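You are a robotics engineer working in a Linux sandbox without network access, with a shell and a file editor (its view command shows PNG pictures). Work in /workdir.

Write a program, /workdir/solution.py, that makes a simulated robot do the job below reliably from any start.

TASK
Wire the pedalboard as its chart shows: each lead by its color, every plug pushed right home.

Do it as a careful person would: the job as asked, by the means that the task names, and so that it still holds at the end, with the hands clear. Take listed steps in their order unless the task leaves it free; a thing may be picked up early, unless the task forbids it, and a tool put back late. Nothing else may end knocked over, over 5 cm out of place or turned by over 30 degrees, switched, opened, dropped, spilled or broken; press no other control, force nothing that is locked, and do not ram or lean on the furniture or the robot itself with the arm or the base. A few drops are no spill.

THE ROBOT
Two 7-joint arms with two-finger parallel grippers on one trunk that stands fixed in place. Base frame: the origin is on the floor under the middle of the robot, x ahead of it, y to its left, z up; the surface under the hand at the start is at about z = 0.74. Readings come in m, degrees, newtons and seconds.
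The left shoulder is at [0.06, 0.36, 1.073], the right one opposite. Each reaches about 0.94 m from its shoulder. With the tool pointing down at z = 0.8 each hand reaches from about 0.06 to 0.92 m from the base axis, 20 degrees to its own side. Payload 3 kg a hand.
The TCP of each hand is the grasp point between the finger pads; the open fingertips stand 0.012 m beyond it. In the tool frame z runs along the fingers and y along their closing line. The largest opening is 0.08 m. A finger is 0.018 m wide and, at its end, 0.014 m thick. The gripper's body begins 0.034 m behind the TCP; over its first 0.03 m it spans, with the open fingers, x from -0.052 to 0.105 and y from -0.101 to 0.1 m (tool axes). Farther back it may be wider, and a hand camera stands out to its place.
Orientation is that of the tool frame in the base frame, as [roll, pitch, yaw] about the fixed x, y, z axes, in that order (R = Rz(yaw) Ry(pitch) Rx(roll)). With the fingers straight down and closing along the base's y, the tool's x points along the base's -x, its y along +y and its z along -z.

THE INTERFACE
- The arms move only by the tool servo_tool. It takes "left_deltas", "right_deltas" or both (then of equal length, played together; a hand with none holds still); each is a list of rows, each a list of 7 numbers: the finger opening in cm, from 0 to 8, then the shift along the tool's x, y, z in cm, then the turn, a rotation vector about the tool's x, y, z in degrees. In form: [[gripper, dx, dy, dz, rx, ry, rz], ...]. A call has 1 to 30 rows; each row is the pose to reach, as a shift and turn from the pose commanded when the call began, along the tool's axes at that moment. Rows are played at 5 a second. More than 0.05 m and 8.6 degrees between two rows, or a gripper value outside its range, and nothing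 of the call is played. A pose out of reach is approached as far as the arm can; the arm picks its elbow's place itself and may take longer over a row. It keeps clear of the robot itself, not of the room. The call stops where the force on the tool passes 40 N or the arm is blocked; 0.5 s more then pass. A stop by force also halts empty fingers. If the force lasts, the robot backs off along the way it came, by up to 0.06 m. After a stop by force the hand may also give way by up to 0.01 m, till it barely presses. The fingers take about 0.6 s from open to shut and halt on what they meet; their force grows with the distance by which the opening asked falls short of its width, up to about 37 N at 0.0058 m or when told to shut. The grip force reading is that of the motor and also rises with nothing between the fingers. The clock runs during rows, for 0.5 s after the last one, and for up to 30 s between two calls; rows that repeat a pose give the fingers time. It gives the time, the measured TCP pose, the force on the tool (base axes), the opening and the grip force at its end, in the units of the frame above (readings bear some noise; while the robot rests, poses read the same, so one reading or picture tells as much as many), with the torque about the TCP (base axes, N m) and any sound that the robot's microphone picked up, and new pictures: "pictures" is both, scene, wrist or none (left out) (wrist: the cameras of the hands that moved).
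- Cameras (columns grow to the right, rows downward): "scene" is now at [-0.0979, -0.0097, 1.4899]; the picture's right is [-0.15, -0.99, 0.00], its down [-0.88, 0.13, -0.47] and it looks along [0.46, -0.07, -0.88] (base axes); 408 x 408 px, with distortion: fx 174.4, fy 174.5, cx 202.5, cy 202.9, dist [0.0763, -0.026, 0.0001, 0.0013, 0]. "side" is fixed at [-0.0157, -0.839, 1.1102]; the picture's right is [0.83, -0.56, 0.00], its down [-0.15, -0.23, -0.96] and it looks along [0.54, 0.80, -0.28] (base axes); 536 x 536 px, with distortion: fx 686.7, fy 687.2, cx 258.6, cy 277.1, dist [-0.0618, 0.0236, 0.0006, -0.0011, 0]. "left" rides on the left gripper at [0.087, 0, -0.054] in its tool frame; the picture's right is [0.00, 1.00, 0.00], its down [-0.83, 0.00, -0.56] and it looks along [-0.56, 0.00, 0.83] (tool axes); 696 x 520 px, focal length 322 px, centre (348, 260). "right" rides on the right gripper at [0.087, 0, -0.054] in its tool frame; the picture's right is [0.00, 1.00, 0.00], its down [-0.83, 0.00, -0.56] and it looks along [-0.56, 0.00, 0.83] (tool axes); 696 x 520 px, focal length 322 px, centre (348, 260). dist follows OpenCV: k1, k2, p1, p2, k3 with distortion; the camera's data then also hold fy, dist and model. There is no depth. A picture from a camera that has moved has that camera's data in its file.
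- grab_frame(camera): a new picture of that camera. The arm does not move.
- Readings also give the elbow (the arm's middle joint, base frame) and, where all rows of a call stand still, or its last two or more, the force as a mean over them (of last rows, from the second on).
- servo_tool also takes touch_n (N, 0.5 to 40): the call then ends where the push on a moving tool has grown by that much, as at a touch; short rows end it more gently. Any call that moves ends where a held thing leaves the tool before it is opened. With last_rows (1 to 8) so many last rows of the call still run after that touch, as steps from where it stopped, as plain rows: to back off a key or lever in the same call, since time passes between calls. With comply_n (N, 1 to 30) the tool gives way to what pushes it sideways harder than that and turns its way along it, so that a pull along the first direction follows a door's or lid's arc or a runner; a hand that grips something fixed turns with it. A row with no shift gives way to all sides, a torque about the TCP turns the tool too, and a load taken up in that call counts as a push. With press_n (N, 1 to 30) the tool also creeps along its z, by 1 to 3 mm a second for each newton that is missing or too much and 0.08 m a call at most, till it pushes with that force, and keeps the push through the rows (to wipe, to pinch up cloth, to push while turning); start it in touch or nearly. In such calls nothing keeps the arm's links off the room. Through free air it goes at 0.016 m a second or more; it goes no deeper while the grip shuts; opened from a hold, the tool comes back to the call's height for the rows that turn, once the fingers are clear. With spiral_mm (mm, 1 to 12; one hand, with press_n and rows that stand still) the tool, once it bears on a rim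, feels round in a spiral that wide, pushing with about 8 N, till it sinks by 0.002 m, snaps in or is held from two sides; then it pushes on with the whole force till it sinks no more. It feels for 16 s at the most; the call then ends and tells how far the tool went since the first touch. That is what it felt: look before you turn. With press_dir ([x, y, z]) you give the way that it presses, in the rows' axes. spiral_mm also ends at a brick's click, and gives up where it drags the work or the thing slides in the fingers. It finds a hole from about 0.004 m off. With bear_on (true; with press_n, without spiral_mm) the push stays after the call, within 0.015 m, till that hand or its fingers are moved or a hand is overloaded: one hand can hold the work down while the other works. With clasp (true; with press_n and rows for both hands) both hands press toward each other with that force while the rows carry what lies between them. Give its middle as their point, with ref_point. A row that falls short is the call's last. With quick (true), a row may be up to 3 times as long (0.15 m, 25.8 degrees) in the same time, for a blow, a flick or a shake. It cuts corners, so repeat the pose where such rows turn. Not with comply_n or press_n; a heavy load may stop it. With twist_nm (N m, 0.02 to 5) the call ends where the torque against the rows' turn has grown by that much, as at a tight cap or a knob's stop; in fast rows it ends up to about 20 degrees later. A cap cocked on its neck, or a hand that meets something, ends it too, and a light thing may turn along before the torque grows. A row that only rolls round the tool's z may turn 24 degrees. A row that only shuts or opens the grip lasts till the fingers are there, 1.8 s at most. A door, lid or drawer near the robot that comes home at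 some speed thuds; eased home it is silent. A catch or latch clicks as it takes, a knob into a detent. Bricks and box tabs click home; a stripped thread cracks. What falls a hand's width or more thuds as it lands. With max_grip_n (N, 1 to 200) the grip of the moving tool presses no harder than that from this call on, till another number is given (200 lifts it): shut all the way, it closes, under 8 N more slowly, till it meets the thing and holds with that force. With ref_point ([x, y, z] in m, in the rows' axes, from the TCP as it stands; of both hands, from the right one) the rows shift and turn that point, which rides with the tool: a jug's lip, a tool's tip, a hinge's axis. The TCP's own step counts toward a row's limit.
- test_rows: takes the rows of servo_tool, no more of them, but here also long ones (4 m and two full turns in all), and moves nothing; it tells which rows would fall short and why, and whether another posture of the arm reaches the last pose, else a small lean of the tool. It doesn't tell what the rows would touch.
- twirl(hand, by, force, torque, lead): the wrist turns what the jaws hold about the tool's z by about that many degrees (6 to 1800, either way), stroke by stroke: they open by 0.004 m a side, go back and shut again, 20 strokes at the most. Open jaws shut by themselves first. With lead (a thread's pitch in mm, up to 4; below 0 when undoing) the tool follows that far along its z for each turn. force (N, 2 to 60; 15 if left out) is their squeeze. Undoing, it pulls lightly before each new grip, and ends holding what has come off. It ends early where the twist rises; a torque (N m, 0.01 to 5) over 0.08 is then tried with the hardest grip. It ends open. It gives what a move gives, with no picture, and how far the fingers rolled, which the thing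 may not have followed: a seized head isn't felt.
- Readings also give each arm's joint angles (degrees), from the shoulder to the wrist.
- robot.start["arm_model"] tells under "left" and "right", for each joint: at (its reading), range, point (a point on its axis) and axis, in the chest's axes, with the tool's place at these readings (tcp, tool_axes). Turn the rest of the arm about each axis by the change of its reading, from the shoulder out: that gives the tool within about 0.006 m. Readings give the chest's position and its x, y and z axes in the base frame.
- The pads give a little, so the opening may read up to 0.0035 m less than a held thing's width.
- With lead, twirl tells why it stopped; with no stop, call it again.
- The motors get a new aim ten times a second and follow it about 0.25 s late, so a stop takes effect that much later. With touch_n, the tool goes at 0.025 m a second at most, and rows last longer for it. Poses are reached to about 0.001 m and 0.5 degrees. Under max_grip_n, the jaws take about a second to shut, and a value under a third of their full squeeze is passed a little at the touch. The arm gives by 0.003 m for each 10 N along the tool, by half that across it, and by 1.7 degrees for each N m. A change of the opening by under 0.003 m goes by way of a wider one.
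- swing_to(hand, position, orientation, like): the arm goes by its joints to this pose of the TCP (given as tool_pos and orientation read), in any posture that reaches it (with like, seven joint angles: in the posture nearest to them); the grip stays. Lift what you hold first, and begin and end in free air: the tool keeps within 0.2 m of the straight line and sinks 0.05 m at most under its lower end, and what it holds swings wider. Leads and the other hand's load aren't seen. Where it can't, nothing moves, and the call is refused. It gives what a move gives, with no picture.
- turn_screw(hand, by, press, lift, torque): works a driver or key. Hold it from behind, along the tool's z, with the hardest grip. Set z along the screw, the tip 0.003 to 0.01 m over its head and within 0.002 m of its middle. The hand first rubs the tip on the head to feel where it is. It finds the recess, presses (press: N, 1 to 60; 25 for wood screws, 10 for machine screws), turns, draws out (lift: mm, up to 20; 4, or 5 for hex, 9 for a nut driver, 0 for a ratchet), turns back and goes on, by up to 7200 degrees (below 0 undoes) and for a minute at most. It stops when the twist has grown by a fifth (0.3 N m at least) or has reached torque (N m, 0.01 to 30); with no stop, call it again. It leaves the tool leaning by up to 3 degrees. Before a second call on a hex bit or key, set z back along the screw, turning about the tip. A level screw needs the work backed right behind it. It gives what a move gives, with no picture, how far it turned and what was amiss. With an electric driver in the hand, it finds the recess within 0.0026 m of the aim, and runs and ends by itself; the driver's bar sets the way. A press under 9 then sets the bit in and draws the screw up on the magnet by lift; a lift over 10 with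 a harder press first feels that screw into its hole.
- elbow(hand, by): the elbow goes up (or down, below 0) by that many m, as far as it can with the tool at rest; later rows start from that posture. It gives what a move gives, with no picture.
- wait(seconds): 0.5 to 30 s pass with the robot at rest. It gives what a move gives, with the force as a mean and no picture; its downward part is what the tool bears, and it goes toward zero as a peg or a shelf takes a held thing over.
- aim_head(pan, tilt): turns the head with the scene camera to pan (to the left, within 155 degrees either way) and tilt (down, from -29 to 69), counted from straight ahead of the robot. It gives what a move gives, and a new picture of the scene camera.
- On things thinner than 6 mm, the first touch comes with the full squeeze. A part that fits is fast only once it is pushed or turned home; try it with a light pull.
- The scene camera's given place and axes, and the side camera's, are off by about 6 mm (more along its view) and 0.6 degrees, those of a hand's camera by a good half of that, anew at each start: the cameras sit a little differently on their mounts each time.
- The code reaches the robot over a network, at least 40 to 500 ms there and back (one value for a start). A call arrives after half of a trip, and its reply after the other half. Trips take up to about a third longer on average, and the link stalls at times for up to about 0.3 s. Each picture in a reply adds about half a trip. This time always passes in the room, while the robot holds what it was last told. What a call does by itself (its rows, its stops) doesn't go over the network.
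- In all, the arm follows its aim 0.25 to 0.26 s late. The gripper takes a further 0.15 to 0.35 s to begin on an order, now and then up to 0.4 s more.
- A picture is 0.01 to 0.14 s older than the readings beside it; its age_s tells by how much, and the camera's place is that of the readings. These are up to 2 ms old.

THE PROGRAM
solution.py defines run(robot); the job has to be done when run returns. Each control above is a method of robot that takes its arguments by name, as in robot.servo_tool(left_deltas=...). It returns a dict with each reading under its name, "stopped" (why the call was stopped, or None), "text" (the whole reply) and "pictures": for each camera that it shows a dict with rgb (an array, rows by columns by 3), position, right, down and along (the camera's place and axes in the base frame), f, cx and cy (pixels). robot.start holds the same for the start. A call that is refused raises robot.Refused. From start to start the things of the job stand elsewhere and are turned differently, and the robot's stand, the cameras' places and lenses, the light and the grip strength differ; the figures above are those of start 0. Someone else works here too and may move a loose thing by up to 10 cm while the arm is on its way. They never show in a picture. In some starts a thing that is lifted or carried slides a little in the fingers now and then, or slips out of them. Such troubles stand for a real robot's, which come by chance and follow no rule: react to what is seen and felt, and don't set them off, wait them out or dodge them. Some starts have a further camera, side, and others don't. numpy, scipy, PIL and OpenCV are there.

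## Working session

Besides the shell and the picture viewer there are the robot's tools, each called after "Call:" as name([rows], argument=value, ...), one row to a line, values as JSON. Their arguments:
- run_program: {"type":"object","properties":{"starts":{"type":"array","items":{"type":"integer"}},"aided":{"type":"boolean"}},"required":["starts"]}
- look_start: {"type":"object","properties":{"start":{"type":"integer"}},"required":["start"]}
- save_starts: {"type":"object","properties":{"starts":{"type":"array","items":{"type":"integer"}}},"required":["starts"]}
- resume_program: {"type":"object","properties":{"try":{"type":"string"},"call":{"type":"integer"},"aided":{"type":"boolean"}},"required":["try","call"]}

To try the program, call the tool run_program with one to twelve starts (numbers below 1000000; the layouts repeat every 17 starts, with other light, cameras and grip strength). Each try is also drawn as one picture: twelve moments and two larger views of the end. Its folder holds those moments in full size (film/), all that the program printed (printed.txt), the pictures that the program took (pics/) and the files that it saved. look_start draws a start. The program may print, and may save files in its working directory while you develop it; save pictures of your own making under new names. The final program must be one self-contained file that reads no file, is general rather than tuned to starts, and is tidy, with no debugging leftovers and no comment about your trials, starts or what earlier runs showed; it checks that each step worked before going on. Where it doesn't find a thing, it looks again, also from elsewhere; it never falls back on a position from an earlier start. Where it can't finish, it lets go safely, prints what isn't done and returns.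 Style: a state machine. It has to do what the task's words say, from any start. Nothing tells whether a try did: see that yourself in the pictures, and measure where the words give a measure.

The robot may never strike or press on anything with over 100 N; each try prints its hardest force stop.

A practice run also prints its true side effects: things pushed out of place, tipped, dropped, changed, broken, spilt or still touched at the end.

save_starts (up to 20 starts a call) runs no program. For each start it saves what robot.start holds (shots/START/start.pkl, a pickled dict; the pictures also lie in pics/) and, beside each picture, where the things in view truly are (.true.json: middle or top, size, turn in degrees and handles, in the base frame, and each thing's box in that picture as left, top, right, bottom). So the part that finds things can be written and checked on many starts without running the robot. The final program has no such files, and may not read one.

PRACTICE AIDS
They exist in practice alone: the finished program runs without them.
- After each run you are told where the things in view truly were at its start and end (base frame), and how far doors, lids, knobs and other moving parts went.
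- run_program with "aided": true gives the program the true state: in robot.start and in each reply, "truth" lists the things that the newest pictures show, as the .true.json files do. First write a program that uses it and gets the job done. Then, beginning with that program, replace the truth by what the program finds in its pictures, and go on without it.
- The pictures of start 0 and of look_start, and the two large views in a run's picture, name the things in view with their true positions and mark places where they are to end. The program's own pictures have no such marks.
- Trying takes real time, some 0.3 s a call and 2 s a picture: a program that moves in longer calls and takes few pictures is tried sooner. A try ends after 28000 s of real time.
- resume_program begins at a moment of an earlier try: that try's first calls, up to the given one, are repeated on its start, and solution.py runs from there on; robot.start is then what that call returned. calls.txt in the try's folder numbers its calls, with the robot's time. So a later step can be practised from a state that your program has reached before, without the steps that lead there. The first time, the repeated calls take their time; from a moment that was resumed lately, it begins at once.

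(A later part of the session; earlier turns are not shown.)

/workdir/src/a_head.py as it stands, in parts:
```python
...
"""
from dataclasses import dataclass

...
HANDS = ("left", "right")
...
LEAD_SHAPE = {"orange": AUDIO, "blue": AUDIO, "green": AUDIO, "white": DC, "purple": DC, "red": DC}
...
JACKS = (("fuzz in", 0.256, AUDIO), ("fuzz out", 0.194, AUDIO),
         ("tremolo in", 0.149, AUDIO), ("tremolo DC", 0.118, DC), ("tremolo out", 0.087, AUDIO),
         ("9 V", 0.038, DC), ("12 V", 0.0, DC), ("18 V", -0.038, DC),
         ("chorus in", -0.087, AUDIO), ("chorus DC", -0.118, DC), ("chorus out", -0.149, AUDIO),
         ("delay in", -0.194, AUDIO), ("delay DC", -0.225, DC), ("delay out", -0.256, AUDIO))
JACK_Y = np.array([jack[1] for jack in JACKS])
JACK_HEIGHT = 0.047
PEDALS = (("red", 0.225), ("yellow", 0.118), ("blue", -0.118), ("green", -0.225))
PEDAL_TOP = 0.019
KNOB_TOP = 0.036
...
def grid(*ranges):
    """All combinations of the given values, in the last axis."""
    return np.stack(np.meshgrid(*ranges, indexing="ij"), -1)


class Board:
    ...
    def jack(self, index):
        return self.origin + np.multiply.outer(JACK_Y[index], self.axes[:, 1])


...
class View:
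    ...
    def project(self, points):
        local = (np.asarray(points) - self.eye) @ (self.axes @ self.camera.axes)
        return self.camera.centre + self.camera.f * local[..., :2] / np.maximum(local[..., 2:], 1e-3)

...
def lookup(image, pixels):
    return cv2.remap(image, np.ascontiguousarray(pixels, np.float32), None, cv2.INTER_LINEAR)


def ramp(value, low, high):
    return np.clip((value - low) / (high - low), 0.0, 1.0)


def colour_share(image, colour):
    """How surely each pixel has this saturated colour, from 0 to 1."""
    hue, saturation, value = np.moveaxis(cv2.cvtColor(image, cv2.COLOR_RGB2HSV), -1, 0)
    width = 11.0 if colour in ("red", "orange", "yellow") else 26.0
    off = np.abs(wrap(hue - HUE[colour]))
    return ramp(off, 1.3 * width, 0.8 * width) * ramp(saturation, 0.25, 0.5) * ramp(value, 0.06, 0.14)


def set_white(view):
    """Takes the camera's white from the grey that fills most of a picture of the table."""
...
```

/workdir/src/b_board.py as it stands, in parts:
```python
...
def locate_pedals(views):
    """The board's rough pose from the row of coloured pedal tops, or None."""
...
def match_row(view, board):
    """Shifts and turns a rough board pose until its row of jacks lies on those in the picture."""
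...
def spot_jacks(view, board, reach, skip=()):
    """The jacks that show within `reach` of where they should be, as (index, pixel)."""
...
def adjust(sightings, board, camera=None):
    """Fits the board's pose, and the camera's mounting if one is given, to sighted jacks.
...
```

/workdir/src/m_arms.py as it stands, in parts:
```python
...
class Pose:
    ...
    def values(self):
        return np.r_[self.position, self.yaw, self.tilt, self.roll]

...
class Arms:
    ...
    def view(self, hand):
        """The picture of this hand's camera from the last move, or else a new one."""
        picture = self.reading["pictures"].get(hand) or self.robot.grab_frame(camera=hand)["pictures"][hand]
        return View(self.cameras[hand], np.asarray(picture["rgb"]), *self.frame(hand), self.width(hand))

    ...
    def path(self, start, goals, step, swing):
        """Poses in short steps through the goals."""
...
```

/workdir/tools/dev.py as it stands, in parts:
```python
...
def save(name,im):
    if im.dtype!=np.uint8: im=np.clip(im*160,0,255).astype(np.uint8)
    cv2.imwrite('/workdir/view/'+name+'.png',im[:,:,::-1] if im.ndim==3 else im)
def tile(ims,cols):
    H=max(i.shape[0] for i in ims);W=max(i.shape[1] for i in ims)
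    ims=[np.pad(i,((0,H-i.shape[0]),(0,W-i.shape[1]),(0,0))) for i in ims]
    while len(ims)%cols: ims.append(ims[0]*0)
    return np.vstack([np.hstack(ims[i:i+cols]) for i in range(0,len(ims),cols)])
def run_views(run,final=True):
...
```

View /workdir/view/a.png

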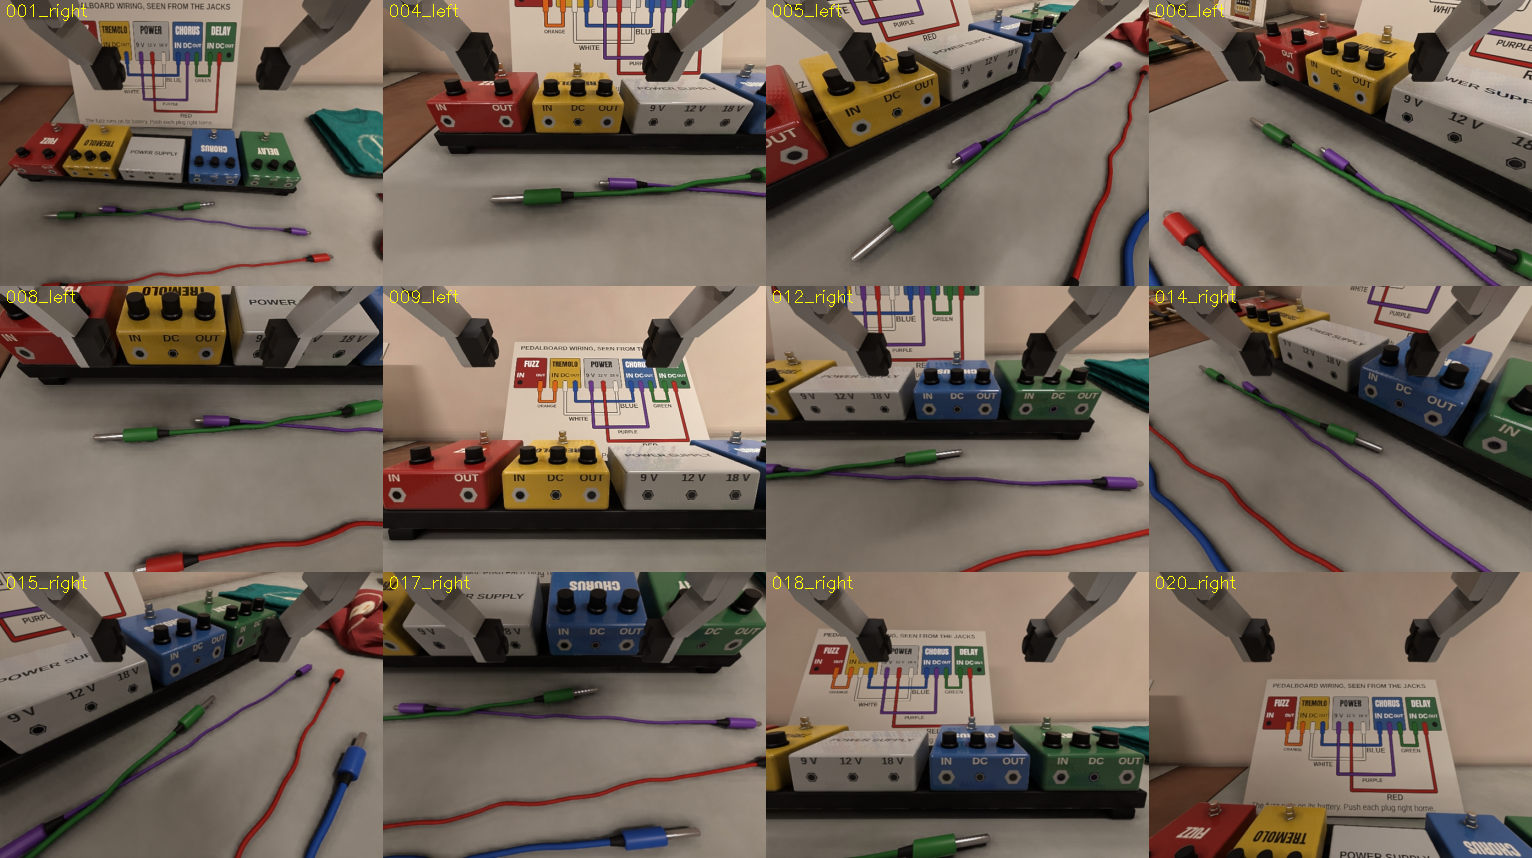

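```bash
cd /workdir && cat > /tmp/t1.py <<'E'
import sys; sys.path.insert(0,'/workdir/tools')
from dev import *
np.set_printoptions(precision=2,suppress=True,linewidth=200)
for run in ('008_start0','008_start7','008_start16'):
    cams,V=run_views(run)
    t=time.time()
    b0=locate_pedals(V[:2]); b0=max([match_row(v,b0) for v in V[:2]],key=lambda x:x[1])[0]
    print(run,b0.origin*1000,b0.yaw,time.time()-t)
    for h in HANDS:
        t=time.time()
        vs=[v for v in V[2:12] if v.hand==h]
        b=b0
        for reach in (0.012,0.004,0.002):
            S=[(v,spot_jacks(v,b,reach)) for v in vs]
            b,m=adjust(S,b,cams[h])
            print(' ',h,[len(f) for _,f in S],b.origin*1000,round(b.yaw,3),'miss',round(m,2),cams[h].error[:3]*1000,np.degrees(cams[h].error[3:]))
        print('  jack1',b.jack(1)*1000,time.time()-t)
        for v,f in S:
            print('    ',' '.join('%d:(%.1f,%.1f)'%(i,*(v.project(b.jack(i))-p)) for i,p in f))
E
python3 /tmp/t1.py
```

```text
008_start0 [532.93 -90.04 787.  ] -3.75 0.8524937629699707
  left [8, 7, 6, 5, 8] [532.   -93.66 785.42] -3.813 miss 0.25 [-1.45 -2.33  7.14] [ 0.16 -0.01  0.03]
  left [8, 7, 6, 5, 8] [531.97 -93.67 785.39] -3.822 miss 0.24 [-1.45 -2.35  7.17] [ 0.16 -0.01  0.04]
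  left [8, 7, 6, 5, 8] [531.98 -93.68 785.39] -3.821 miss 0.24 [-1.45 -2.36  7.17] [ 0.16 -0.01  0.03]
  jack1 [544.9   99.89 785.39] 2.2559759616851807
     0:(-0.2,-0.3) 1:(-0.2,-0.1) 2:(-0.2,-0.1) 3:(-0.1,-0.1) 4:(-0.1,0.1) 5:(-0.2,-0.2) 6:(-0.3,0.0) 7:(-0.3,0.0)
     1:(-0.1,0.1) 2:(0.2,0.1) 3:(0.1,-0.3) 4:(0.5,0.1) 5:(0.2,-0.1) 6:(0.1,-0.0) 7:(-0.0,0.1)
     1:(-0.1,0.4) 2:(-0.3,0.3) 3:(0.2,0.1) 4:(-0.3,0.1) 5:(0.2,-0.1) 6:(0.5,-0.1)
     0:(-0.0,0.1) 2:(-0.1,0.1) 3:(-0.1,-0.3) 4:(-0.1,0.0) 7:(0.0,-0.4)
     0:(0.2,-0.4) 1:(0.1,-0.1) 2:(0.1,0.1) 3:(0.2,-0.2) 4:(0.2,0.3) 5:(0.0,0.1) 6:(-0.0,0.3) 7:(-0.0,0.5)
  right [8, 7, 7, 5, 8] [532.2  -93.59 786.12] -3.689 miss 0.28 [ 1.21 -0.99 -3.13] [0.29 0.17 0.17]
  right [8, 7, 7, 5, 8] [532.2  -93.6  786.13] -3.69 miss 0.29 [ 1.21 -1.   -3.14] [0.29 0.17 0.18]
  right [8, 7, 7, 5, 8] [532.2  -93.6  786.13] -3.691 miss 0.29 [ 1.21 -1.   -3.14] [0.29 0.17 0.18]
  jack1 [544.69 100.   786.13] 2.5280449390411377
     5:(-0.0,-0.1) 6:(-0.0,-0.1) 7:(-0.2,-0.1) 8:(-0.2,0.0) 9:(-0.2,-0.2) 10:(-0.1,-0.0) 11:(-0.2,-0.2) 13:(-0.3,-0.3)
     5:(0.3,-0.0) 6:(0.2,0.1) 7:(0.3,0.0) 8:(-0.1,0.3) 9:(0.4,0.0) 10:(0.1,0.4) 11:(0.6,0.4)
     5:(0.4,0.1) 6:(0.3,0.1) 7:(0.1,0.1) 8:(0.3,0.3) 9:(-0.0,-0.0) 10:(0.2,0.1) 11:(0.0,0.1)
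     5:(-0.4,-0.4) 8:(-0.5,0.2) 9:(-0.5,-0.3) 10:(-0.4,0.1) 13:(-0.3,-0.1)
     5:(0.0,-0.0) 6:(-0.1,-0.1) 7:(-0.1,-0.1) 8:(-0.2,0.2) 9:(-0.2,-0.2) 10:(0.0,0.1) 11:(0.1,-0.1) 13:(0.5,-0.1)
008_start7 [618.02  30.28 787.  ] -5.5 0.6642093658447266
  left [8, 7, 7, 5, 8] [614.14  29.42 785.27] -5.351 miss 0.25 [ 1.4  -1.16  1.2 ] [0.02 0.28 0.08]
  left [8, 7, 7, 5, 8] [614.13  29.41 785.26] -5.354 miss 0.26 [ 1.4  -1.18  1.2 ] [0.02 0.28 0.08]
  left [8, 7, 7, 5, 8] [614.13  29.42 785.26] -5.354 miss 0.26 [ 1.39 -1.17  1.2 ] [0.02 0.28 0.08]
  jack1 [632.23 222.57 785.26] 1.7051117420196533
     0:(-0.6,-0.1) 1:(-0.4,0.1) 2:(-0.3,0.1) 3:(-0.3,-0.1) 4:(-0.2,0.3) 5:(-0.2,0.1) 6:(-0.4,0.2) 7:(-0.4,0.3)
     1:(-0.1,-0.1) 2:(0.1,-0.1) 3:(-0.0,-0.3) 4:(0.3,-0.1) 5:(0.1,-0.2) 6:(0.1,-0.2) 7:(0.2,-0.2)
     1:(0.1,0.2) 2:(-0.1,0.1) 3:(0.2,-0.1) 4:(-0.2,0.1) 5:(0.2,-0.1) 6:(0.1,-0.2) 7:(-0.1,-0.2)
     0:(-0.1,0.2) 2:(-0.1,0.2) 3:(0.1,-0.2) 4:(0.0,0.3) 7:(0.4,-0.2)
     0:(0.4,-0.1) 1:(0.2,0.0) 2:(0.0,0.1) 3:(0.1,-0.1) 4:(0.1,0.3) 5:(-0.0,-0.0) 6:(-0.0,0.1) 7:(0.1,0.2)
  right [9, 6, 7, 2, 8] [614.15  29.52 785.68] -5.231 miss 0.28 [-2.16 -2.69 -3.47] [ 0.25 -0.32 -0.48]
  right [9, 6, 7, 6, 8] [614.19  29.52 785.6 ] -5.265 miss 0.29 [-2.02 -2.59 -3.43] [ 0.27 -0.34 -0.43]
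  right [9, 6, 7, 6, 8] [614.18  29.52 785.61] -5.264 miss 0.29 [-2.03 -2.59 -3.43] [ 0.26 -0.34 -0.43]
  jack1 [631.98 222.7  785.61] 1.9222941398620605
     5:(0.2,-0.1) 6:(0.2,-0.1) 7:(-0.1,-0.1) 8:(-0.2,0.2) 9:(-0.1,-0.1) 10:(-0.1,0.3) 11:(-0.1,0.2) 12:(-0.3,0.0) 13:(0.1,0.2)
     6:(0.5,-0.1) 7:(0.5,-0.1) 8:(0.1,0.1) 9:(0.5,-0.2) 10:(0.2,0.2) 11:(0.6,0.1)
     5:(0.2,0.0) 6:(0.1,-0.0) 7:(0.0,-0.1) 8:(0.3,0.0) 9:(0.0,-0.4) 10:(0.4,-0.1) 11:(0.3,-0.3)
     5:(-0.6,0.1) 8:(-0.5,0.4) 9:(-0.6,-0.0) 10:(-0.4,0.3) 12:(-0.5,-0.4) 13:(-0.4,0.1)
     5:(-0.0,0.1) 6:(-0.1,0.0) 7:(-0.1,-0.2) 8:(-0.2,0.2) 9:(-0.2,-0.2) 10:(-0.0,0.1) 11:(-0.0,-0.1) 13:(0.2,-0.2)
008_start16 [656.97 -25.62 787.  ] -3.5 0.7352933883666992
  left [8, 7, 7, 4, 8] [662.9  -23.89 786.28] -3.607 miss 0.35 [-0.83  1.17  4.55] [0.03 0.05 0.26]
  left [8, 7, 7, 5, 8] [662.91 -23.89 786.28] -3.605 miss 0.34 [-0.81  1.17  4.56] [0.03 0.04 0.26]
  left [8, 7, 7, 5, 8] [662.91 -23.89 786.28] -3.605 miss 0.34 [-0.81  1.17  4.56] [0.03 0.05 0.26]
  jack1 [675.11 169.73 786.28] 2.368727445602417
     0:(-0.9,-0.0) 1:(-0.7,0.1) 2:(-0.6,0.1) 3:(-0.5,-0.2) 4:(-0.4,0.2) 5:(-0.3,-0.1) 6:(-0.6,0.1) 7:(-0.4,0.2)
     1:(0.4,0.1) 2:(0.2,0.2) 3:(-0.1,-0.1) 4:(0.1,0.1) 5:(-0.3,-0.2) 6:(-0.3,-0.1) 7:(-0.4,-0.1)
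     1:(0.2,-0.2) 2:(0.0,-0.1) 3:(0.3,-0.3) 4:(-0.1,-0.0) 5:(0.2,-0.1) 6:(0.2,-0.0) 7:(0.1,0.2)
     0:(0.1,0.1) 2:(-0.1,0.3) 3:(-0.0,-0.1) 4:(-0.1,0.3) 7:(-0.0,0.0)
     0:(-0.0,-0.6) 1:(-0.1,-0.4) 2:(-0.0,-0.2) 3:(0.2,-0.4) 4:(0.3,0.1) 5:(0.4,0.0) 6:(0.5,0.1) 7:(0.8,0.3)
  right [8, 7, 6, 5, 8] [663.39 -23.83 785.92] -3.741 miss 0.25 [-5.19  1.34  3.2 ] [-0.11 -0.21  0.04]
  right [8, 7, 6, 5, 8] [663.39 -23.82 785.92] -3.742 miss 0.25 [-5.19  1.35  3.21] [-0.11 -0.21  0.05]
  right [8, 7, 6, 5, 8] [663.39 -23.82 785.92] -3.742 miss 0.25 [-5.19  1.35  3.21] [-0.11 -0.21  0.04]
  jack1 [676.05 169.76 785.92] 1.963409423828125
     5:(0.1,-0.1) 6:(0.2,-0.1) 7:(0.2,-0.1) 8:(0.1,0.1) 9:(0.1,-0.2) 10:(0.1,0.1) 11:(0.0,-0.1) 13:(-0.1,-0.1)
     5:(-0.1,-0.4) 6:(-0.1,-0.4) 7:(-0.1,-0.3) 8:(-0.3,-0.0) 9:(0.0,-0.2) 10:(-0.1,0.0) 11:(0.0,-0.0)
     6:(-0.3,0.2) 7:(-0.4,0.0) 8:(-0.1,0.2) 9:(-0.5,-0.3) 10:(-0.2,-0.2) 11:(-0.4,-0.3)
     5:(0.3,0.8) 8:(0.2,0.8) 9:(0.2,0.3) 10:(0.2,0.7) 13:(-0.1,0.2)
     5:(-0.3,-0.1) 6:(-0.1,-0.1) 7:(0.1,-0.2) 8:(0.1,0.2) 9:(0.1,-0.1) 10:(0.3,0.2) 11:(0.1,0.1) 13:(-0.0,0.1)
```

```bash
cd /workdir && sed -i 's/^JACK_HEIGHT = 0.047/JACK_HEIGHT = 0.046/; s/^PEDAL_TOP = 0.019/PEDAL_TOP = 0.020/' src/a_head.py && python3 - <<'E'
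import cv2,numpy as np,glob
ims=[]
for s in (0,7,16):
    f=sorted(glob.glob(f'runs/008_start{s}/pics/*right.png'))[-1]
    im=cv2.imread(f)[::-1,::-1][150:500,120:600]
    ims.append(cv2.resize(im,None,fx=1.6,fy=1.6,interpolation=cv2.INTER_CUBIC))
ims.append(ims[0]*0)
cv2.imwrite('view/a.png',np.vstack([np.hstack(ims[:2]),np.hstack(ims[2:])]))
E
```

```text
(no output)
```

View /workdir/view/a.png

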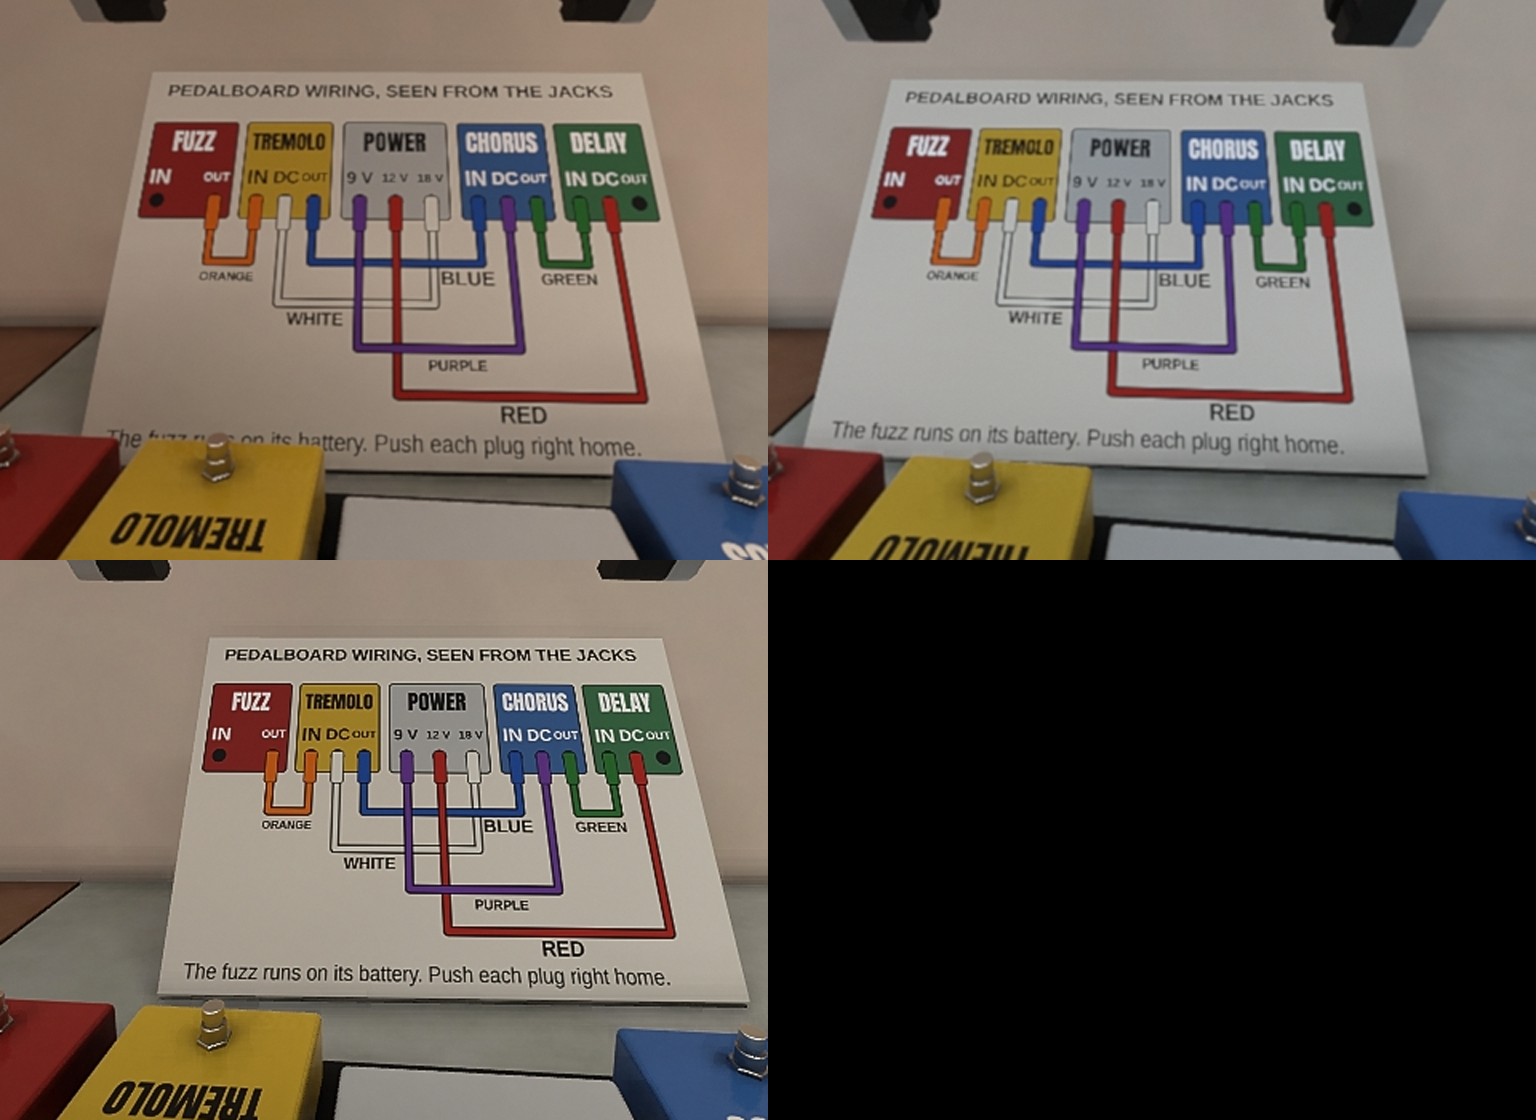

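```bash
cd /workdir && cat > src/c_chart.py <<'E'

# ---------------------------------------------------------------- reading the chart

def chart_boxes(image):
    """The corners of the four coloured pedals drawn on the chart, or None."""
    found = []
    for colour, _ in PEDALS:
        mask = (colour_share(image, colour) > 0.5).astype(np.uint8)
        outlines, _ = cv2.findContours(mask, cv2.RETR_EXTERNAL, cv2.CHAIN_APPROX_NONE)
        solid = cv2.drawContours(mask, outlines, -1, 1, cv2.FILLED)
        solid = cv2.morphologyEx(solid, cv2.MORPH_OPEN, np.ones((3, 3)))
        boxes = []
        for outline in cv2.findContours(solid, cv2.RETR_EXTERNAL, cv2.CHAIN_APPROX_NONE)[0]:
            part = cv2.drawContours(np.zeros_like(mask), [outline], -1, 1, cv2.FILLED)
            part = cv2.morphologyEx(part, cv2.MORPH_CLOSE, np.ones((11, 11)))
            part = cv2.morphologyEx(part, cv2.MORPH_OPEN, np.ones((3, 25)))
            points = np.argwhere(cv2.morphologyEx(part, cv2.MORPH_OPEN, np.ones((15, 3))))[:, ::-1]
            if len(points) > 400:
                boxes.append([points[(points @ way).argmax()] for way in ((-1, -1), (1, -1), (-1, 1), (1, 1))])
        found.append(boxes)
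    model = np.array([(y + across, down) for _, y in PEDALS for down in (0.0, 0.1) for across in (0.049, -0.049)])
    best = (3.0, None)
    for boxes in itertools.product(*found):
        corners = np.array(boxes, float).reshape(-1, 2)
        mapping, _ = cv2.findHomography(model, corners)
        if mapping is not None:
            miss = np.linalg.norm(cv2.perspectiveTransform(model[None], mapping)[0] - corners, axis=1).mean()
            best = min(best, (miss, mapping), key=lambda entry: entry[0])
    return best[1]


def read_chart(view):
    """The two jacks of each lead, by its colour; None if the chart can't be made out."""
    image = np.ascontiguousarray(view.image[::-1, ::-1])
    mapping = chart_boxes(image)
    if mapping is None:
        return None

    def colours(ys, downs):
        points = grid(ys, downs)
        return lookup(image, cv2.perspectiveTransform(points, mapping))

    paper = np.median(colours(np.linspace(0.22, 0.26, 9), np.linspace(0.11, 0.15, 9)), (0, 1))
    plugs = colours(JACK_Y, np.linspace(0.082, 0.110, 12)) / paper
    wiring = {}
    for colour, shape in LEAD_SHAPE.items():
        share = ramp(plugs.min(-1), 0.55, 0.8) if colour == "white" else colour_share(plugs, colour)
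        score = np.minimum(share[:, :5].mean(1), share[:, 7:].mean(1))
        jacks = [index for index, jack in enumerate(JACKS) if jack[2] is shape and score[index] > 0.5]
        if len(jacks) != 2:
            return None
        wiring[colour] = jacks
    return wiring if len({*itertools.chain(*wiring.values())}) == 2 * len(wiring) else None
E
sed -i 's/^from dataclasses import dataclass/import itertools\nfrom dataclasses import dataclass/' src/a_head.py
cat > /tmp/t2.py <<'E'
import sys; sys.path.insert(0,'/workdir/tools')
from dev import *
ims=[]
for run in ('008_start0','008_start7','008_start16'):
    cams,V=run_views(run)
    for v in V[:2]: set_white(v)
    for v in (V[0],V[1],V[-1]):
        t=time.time()
        print(read_chart(v),time.time()-t)
        im=np.ascontiguousarray(v.image[::-1,::-1]); H=chart_boxes(im)
        if H is None: print('no boxes'); continue
        ys=np.arange(.3,-.3,-.0008); ds=np.arange(-.02,.16,.0008)
        r=lookup(im,cv2.perspectiveTransform(np.ascontiguousarray(grid(ys,ds).transpose(1,0,2)),H))
        for y in JACK_Y:
            for d in (.082,.110): cv2.circle(r,(int((.3-y)/.0008),int((d+.02)/.0008)),1,(0,2,2),-1)
        ims.append(r)
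save('a',tile(ims,2))
E
python3 /tmp/t2.py
```

```text
None 0.2022998332977295
no boxes
None 0.12974905967712402
no boxes
None 0.11153197288513184
no boxes
None 0.18324613571166992
no boxes
None 0.16087031364440918
no boxes
None 0.1036372184753418
no boxes
None 0.19852948188781738
no boxes
None 0.18350577354431152
no boxes
None 0.09178638458251953
no boxesTraceback (most recent call last):
  File "/tmp/t2.py", line 17, in <module>
    save('a',tile(ims,2))
             ~~~~^^^^^^^
  File "/workdir/tools/dev.py", line 17, in tile
    H=max(i.shape[0] for i in ims);W=max(i.shape[1] for i in ims)
ValueError: max() iterable argument is empty
```

View /workdir/view/a.png

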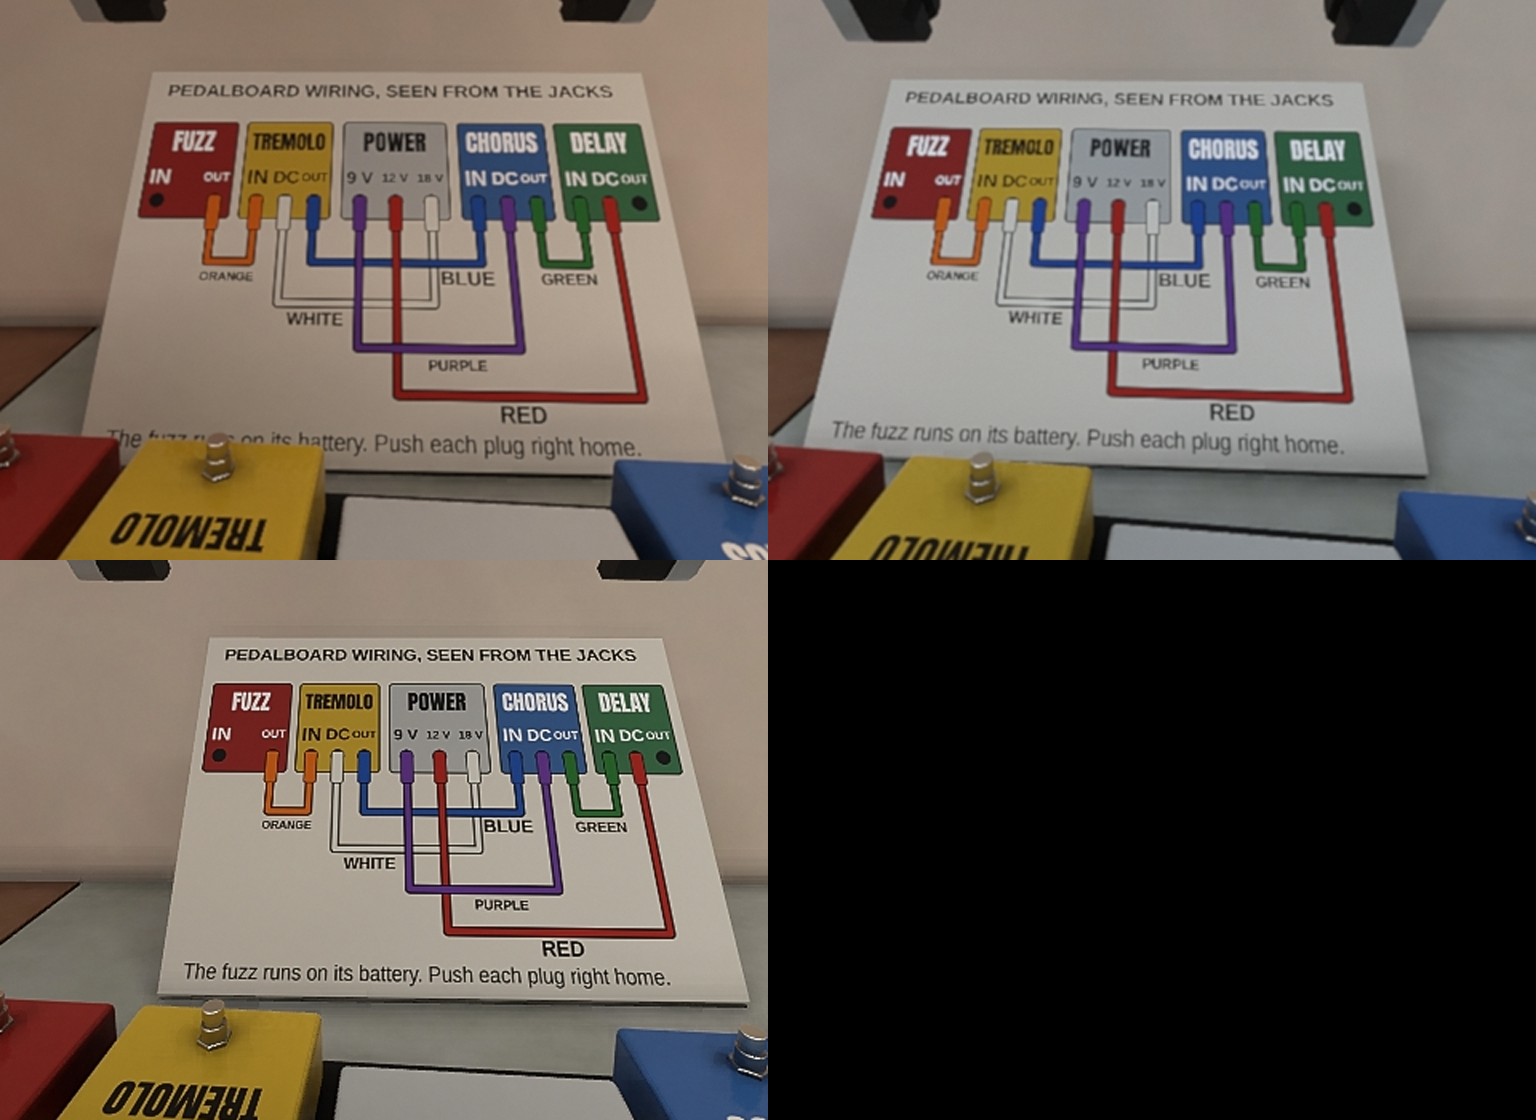

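```bash
cd /workdir && cat > /tmp/t3.py <<'E'
import sys; sys.path.insert(0,'/workdir/tools')
from dev import *
ims=[]
for run in ('008_start0','008_start7','008_start16'):
    cams,V=run_views(run)
    for v in V[:2]: set_white(v)
    v=V[-1]; im=np.ascontiguousarray(v.image[::-1,::-1])
    ims.append(im[150:500,120:600])
    m=sum(colour_share(im,c)[...,None]*np.array(k,np.float32) for c,k in (('red',(1,0,0)),('yellow',(1,1,0)),('blue',(0,0.3,1)),('green',(0,1,0))))
    ims.append(m[150:500,120:600]*1.5)
    hsv=cv2.cvtColor(im,cv2.COLOR_RGB2HSV)
save('a',tile(ims,2))
E
python3 /tmp/t3.py
```

```text
(no output)
```

View /workdir/view/a.png

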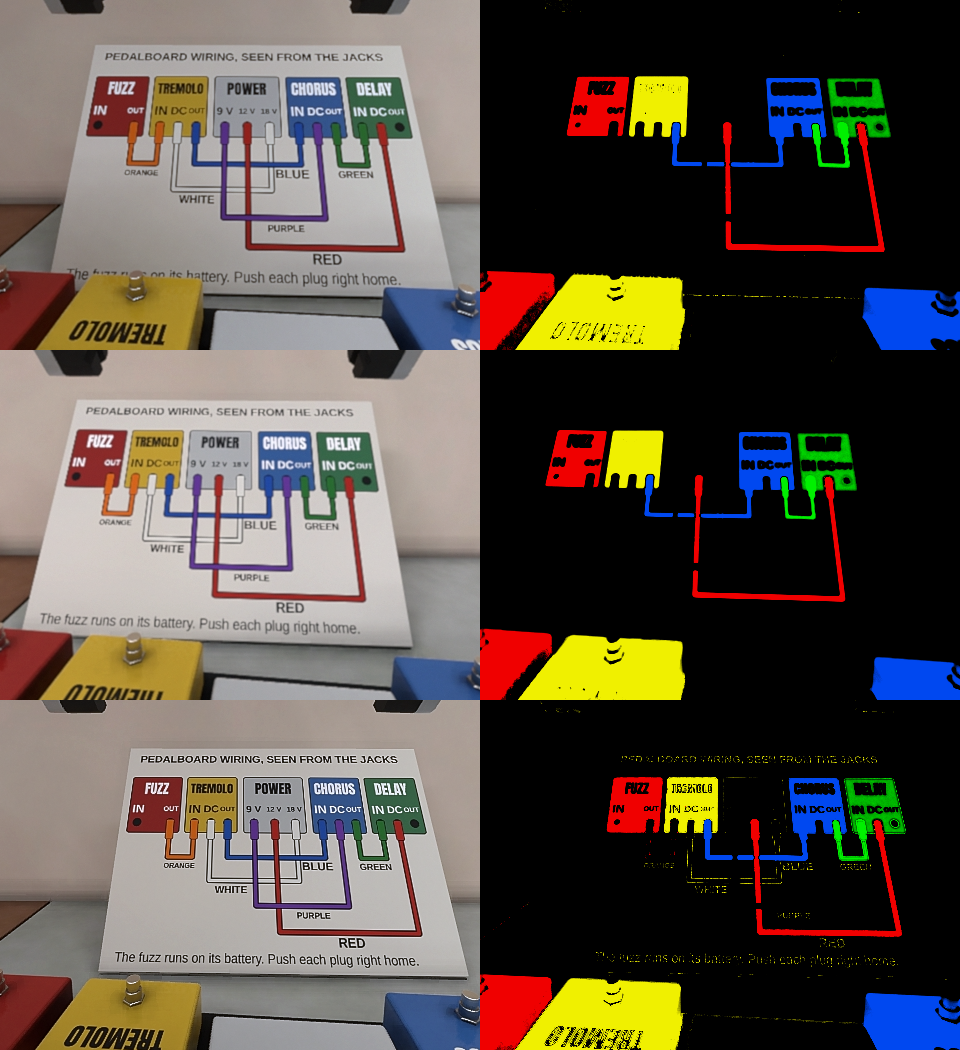

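```bash
cd /workdir && cat > /tmp/t3.py <<'E'
import sys; sys.path.insert(0,'/workdir/tools')
from dev import *
np.set_printoptions(precision=3,suppress=True,linewidth=200)
ims=[]
def boxes(image,colour):
    mask = (colour_share(image, colour) > 0.3).astype(np.uint8)
    mask = cv2.morphologyEx(cv2.medianBlur(mask,3), cv2.MORPH_CLOSE, np.ones((3, 13)))
    solid=ndimage.binary_fill_holes(mask).astype(np.uint8)
    solid = cv2.morphologyEx(solid, cv2.MORPH_OPEN, np.ones((9, 19)))
    out=[]
    for o in cv2.findContours(solid, cv2.RETR_EXTERNAL, cv2.CHAIN_APPROX_NONE)[0]:
        p=o[:,0]
        if cv2.contourArea(o)>400: out.append([p[(p @ way).argmax()] for way in ((-1, -1), (1, -1), (-1, 1), (1, 1))])
    return out,solid
for run in ('008_start0','008_start7','008_start16'):
    cams,V=run_views(run)
    for v in V[:2]: set_white(v)
    v=V[-1]; im=np.ascontiguousarray(v.image[::-1,::-1])
    C=[];S=0
    for c,_ in PEDALS:
        b,s=boxes(im,c); C.append(b[-1]); S=S+s
    C=np.array(C,float).reshape(-1,2)
    H=cv2.getPerspectiveTransform(C[[0,2,13,15]].astype(np.float32),np.float32([[.274,0],[.274,.1],[-.274,0],[-.274,.1]]))
    print(cv2.perspectiveTransform(C[None],H)[0].T)
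    ims.append((im*(0.5+0.5*S[...,None]))[150:500,120:600])
    H=np.linalg.inv(H);ys=np.arange(.3,-.3,-.0008); ds=np.arange(-.02,.16,.0008)
    r=lookup(im,cv2.perspectiveTransform(np.ascontiguousarray(grid(ys,ds).transpose(1,0,2)),H))
    for y in JACK_Y:
        for d in (.082,.110): cv2.circle(r,(int((.3-y)/.0008),int((d+.02)/.0008)),1,(0,2,2),-1)
    ims.append(r)
save('a',tile(ims,2))
E
python3 /tmp/t3.py
```

```text
[[ 0.274  0.229  0.274  0.228  0.219  0.161  0.22   0.159  0.035 -0.082  0.032 -0.088 -0.106 -0.274 -0.109 -0.274]
 [-0.    -0.001  0.1    0.109 -0.004 -0.001  0.11   0.123 -0.004 -0.001  0.143  0.171 -0.004  0.     0.086  0.1  ]]
[[ 0.274  0.228  0.274  0.228  0.217  0.158  0.218  0.157  0.028 -0.085  0.029 -0.088 -0.112 -0.274 -0.11  -0.274]
 [ 0.     0.     0.1    0.109 -0.002  0.001  0.111  0.123 -0.003  0.     0.144  0.169 -0.004  0.     0.084  0.1  ]]
[[ 0.274  0.183  0.274  0.185  0.168  0.074  0.17   0.077 -0.069 -0.164 -0.067 -0.162 -0.181 -0.274 -0.147 -0.274]
 [ 0.    -0.001  0.1    0.103 -0.003 -0.     0.101  0.102 -0.004 -0.001  0.1    0.103 -0.005  0.     0.147  0.1  ]]
```

View /workdir/view/a.png

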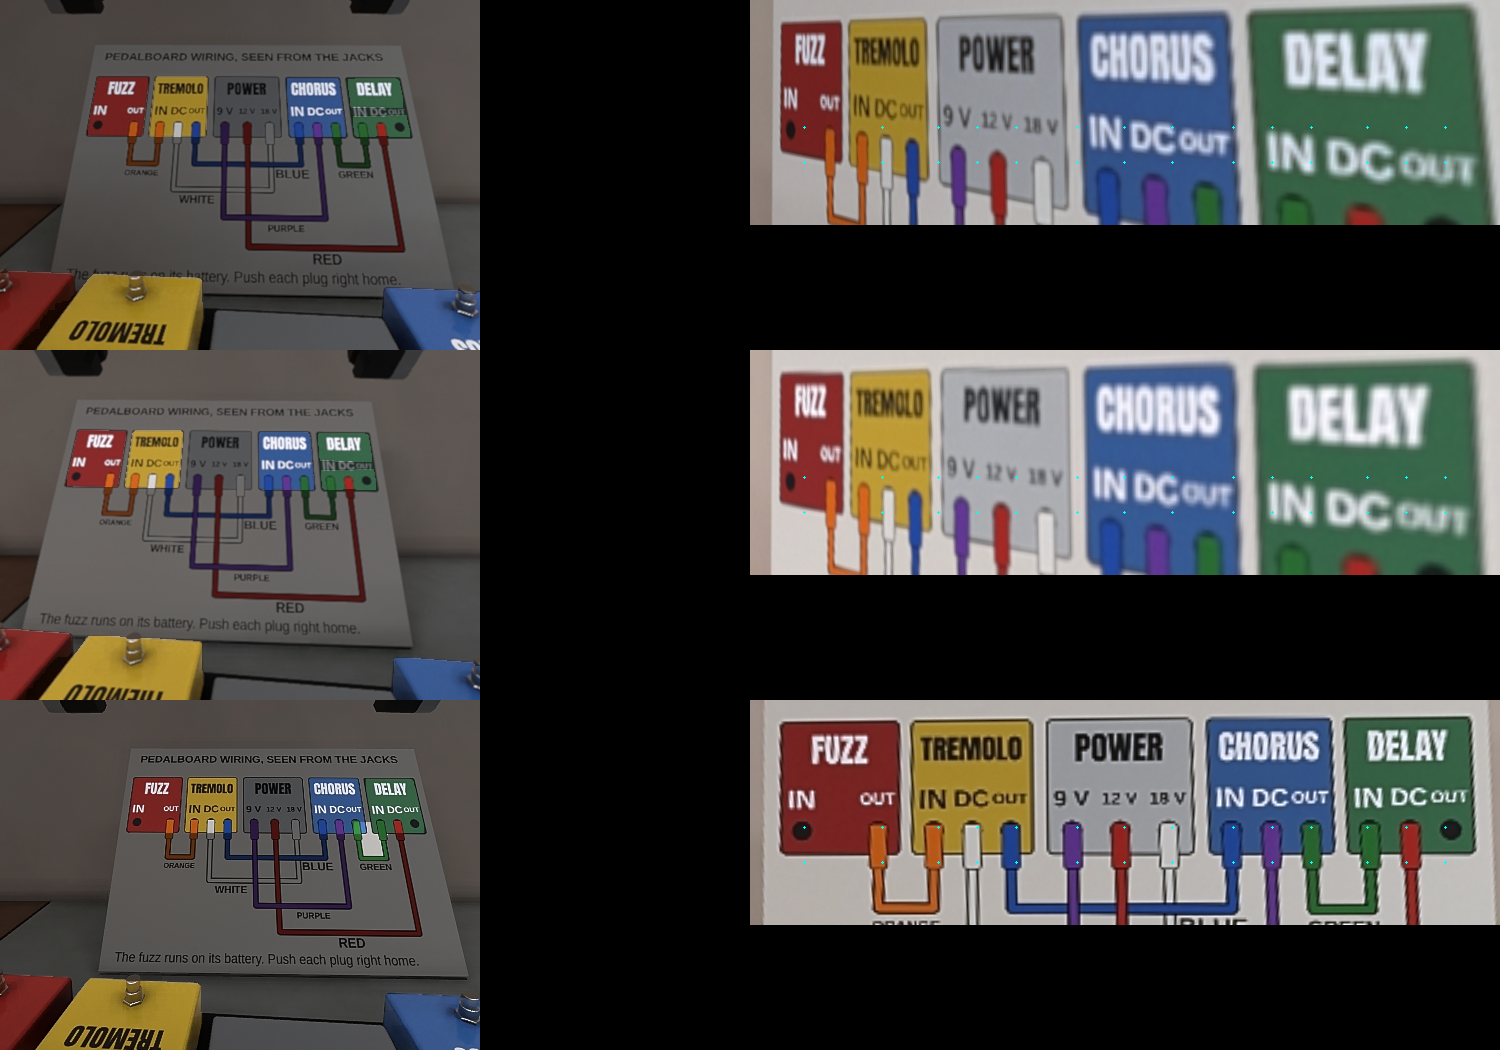

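```bash
cd /workdir && python3 - <<'E'
s=open('src/c_chart.py').read()
a=s.index('def chart_boxes'); b=s.index('def read_chart')
s=s[:a]+'''def locate_chart(image):
    """The mapping from the chart's drawing to the picture, by its coloured pedals; or None.

    The drawing's coordinates are the board's y and the way down from the pedals' upper edge.
    """
    found = []
    for colour, _ in PEDALS:
        mask = cv2.medianBlur((colour_share(image, colour) > 0.25).astype(np.uint8), 3)
        mask = cv2.morphologyEx(mask, cv2.MORPH_CLOSE, np.ones((15, 9)))
        mask = cv2.morphologyEx(mask, cv2.MORPH_CLOSE, np.ones((3, 13)))
        mask = cv2.morphologyEx(mask, cv2.MORPH_OPEN, np.ones((9, 19)))
        outlines = [outline[:, 0] for outline in cv2.findContours(mask, cv2.RETR_EXTERNAL, cv2.CHAIN_APPROX_NONE)[0]]
        found.append([[outline[(outline @ way).argmax()] for way in ((-1, -1), (1, -1), (-1, 1), (1, 1))]
                      for outline in outlines if cv2.contourArea(outline) > 500])
    model = np.array([(y + across, down) for _, y in PEDALS for down in (0.0, 0.1) for across in (0.0465, -0.0465)])
    best = (11, None)
    for boxes in itertools.product(*found):
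        mapping, fitting = cv2.findHomography(model, np.array(boxes, float).reshape(-1, 2), cv2.RANSAC, 3.5)
        if mapping is not None and fitting.sum() > best[0]:
            best = (fitting.sum(), mapping)
    return best[1]


'''+s[b:].replace('chart_boxes','locate_chart')
open('src/c_chart.py','w').write(s)
E
sed -i 's/chart_boxes/locate_chart/' /tmp/t2.py; python3 /tmp/t2.py
```

```text
None 0.37830114364624023
no boxes
None 0.21967697143554688
no boxes
{'orange': [1, 2], 'blue': [4, 8], 'green': [10, 11], 'white': [3, 7], 'purple': [5, 9], 'red': [6, 12]} 0.18918466567993164
None 0.4651145935058594
None 0.17826461791992188
{'orange': [1, 2], 'blue': [4, 8], 'green': [10, 11], 'white': [3, 7], 'purple': [5, 9], 'red': [6, 12]} 0.080596923828125
None 0.5623102188110352
no boxes
None 0.10852408409118652
{'orange': [1, 2], 'blue': [4, 8], 'green': [10, 11], 'white': [3, 7], 'purple': [5, 9], 'red': [6, 12]} 0.17507243156433105/tmp/sol_dev.py:351: RuntimeWarning: divide by zero encountered in divide
  plugs = colours(JACK_Y, np.linspace(0.082, 0.110, 12)) / paper
/tmp/sol_dev.py:351: RuntimeWarning: invalid value encountered in divide
  plugs = colours(JACK_Y, np.linspace(0.082, 0.110, 12)) / paper
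```

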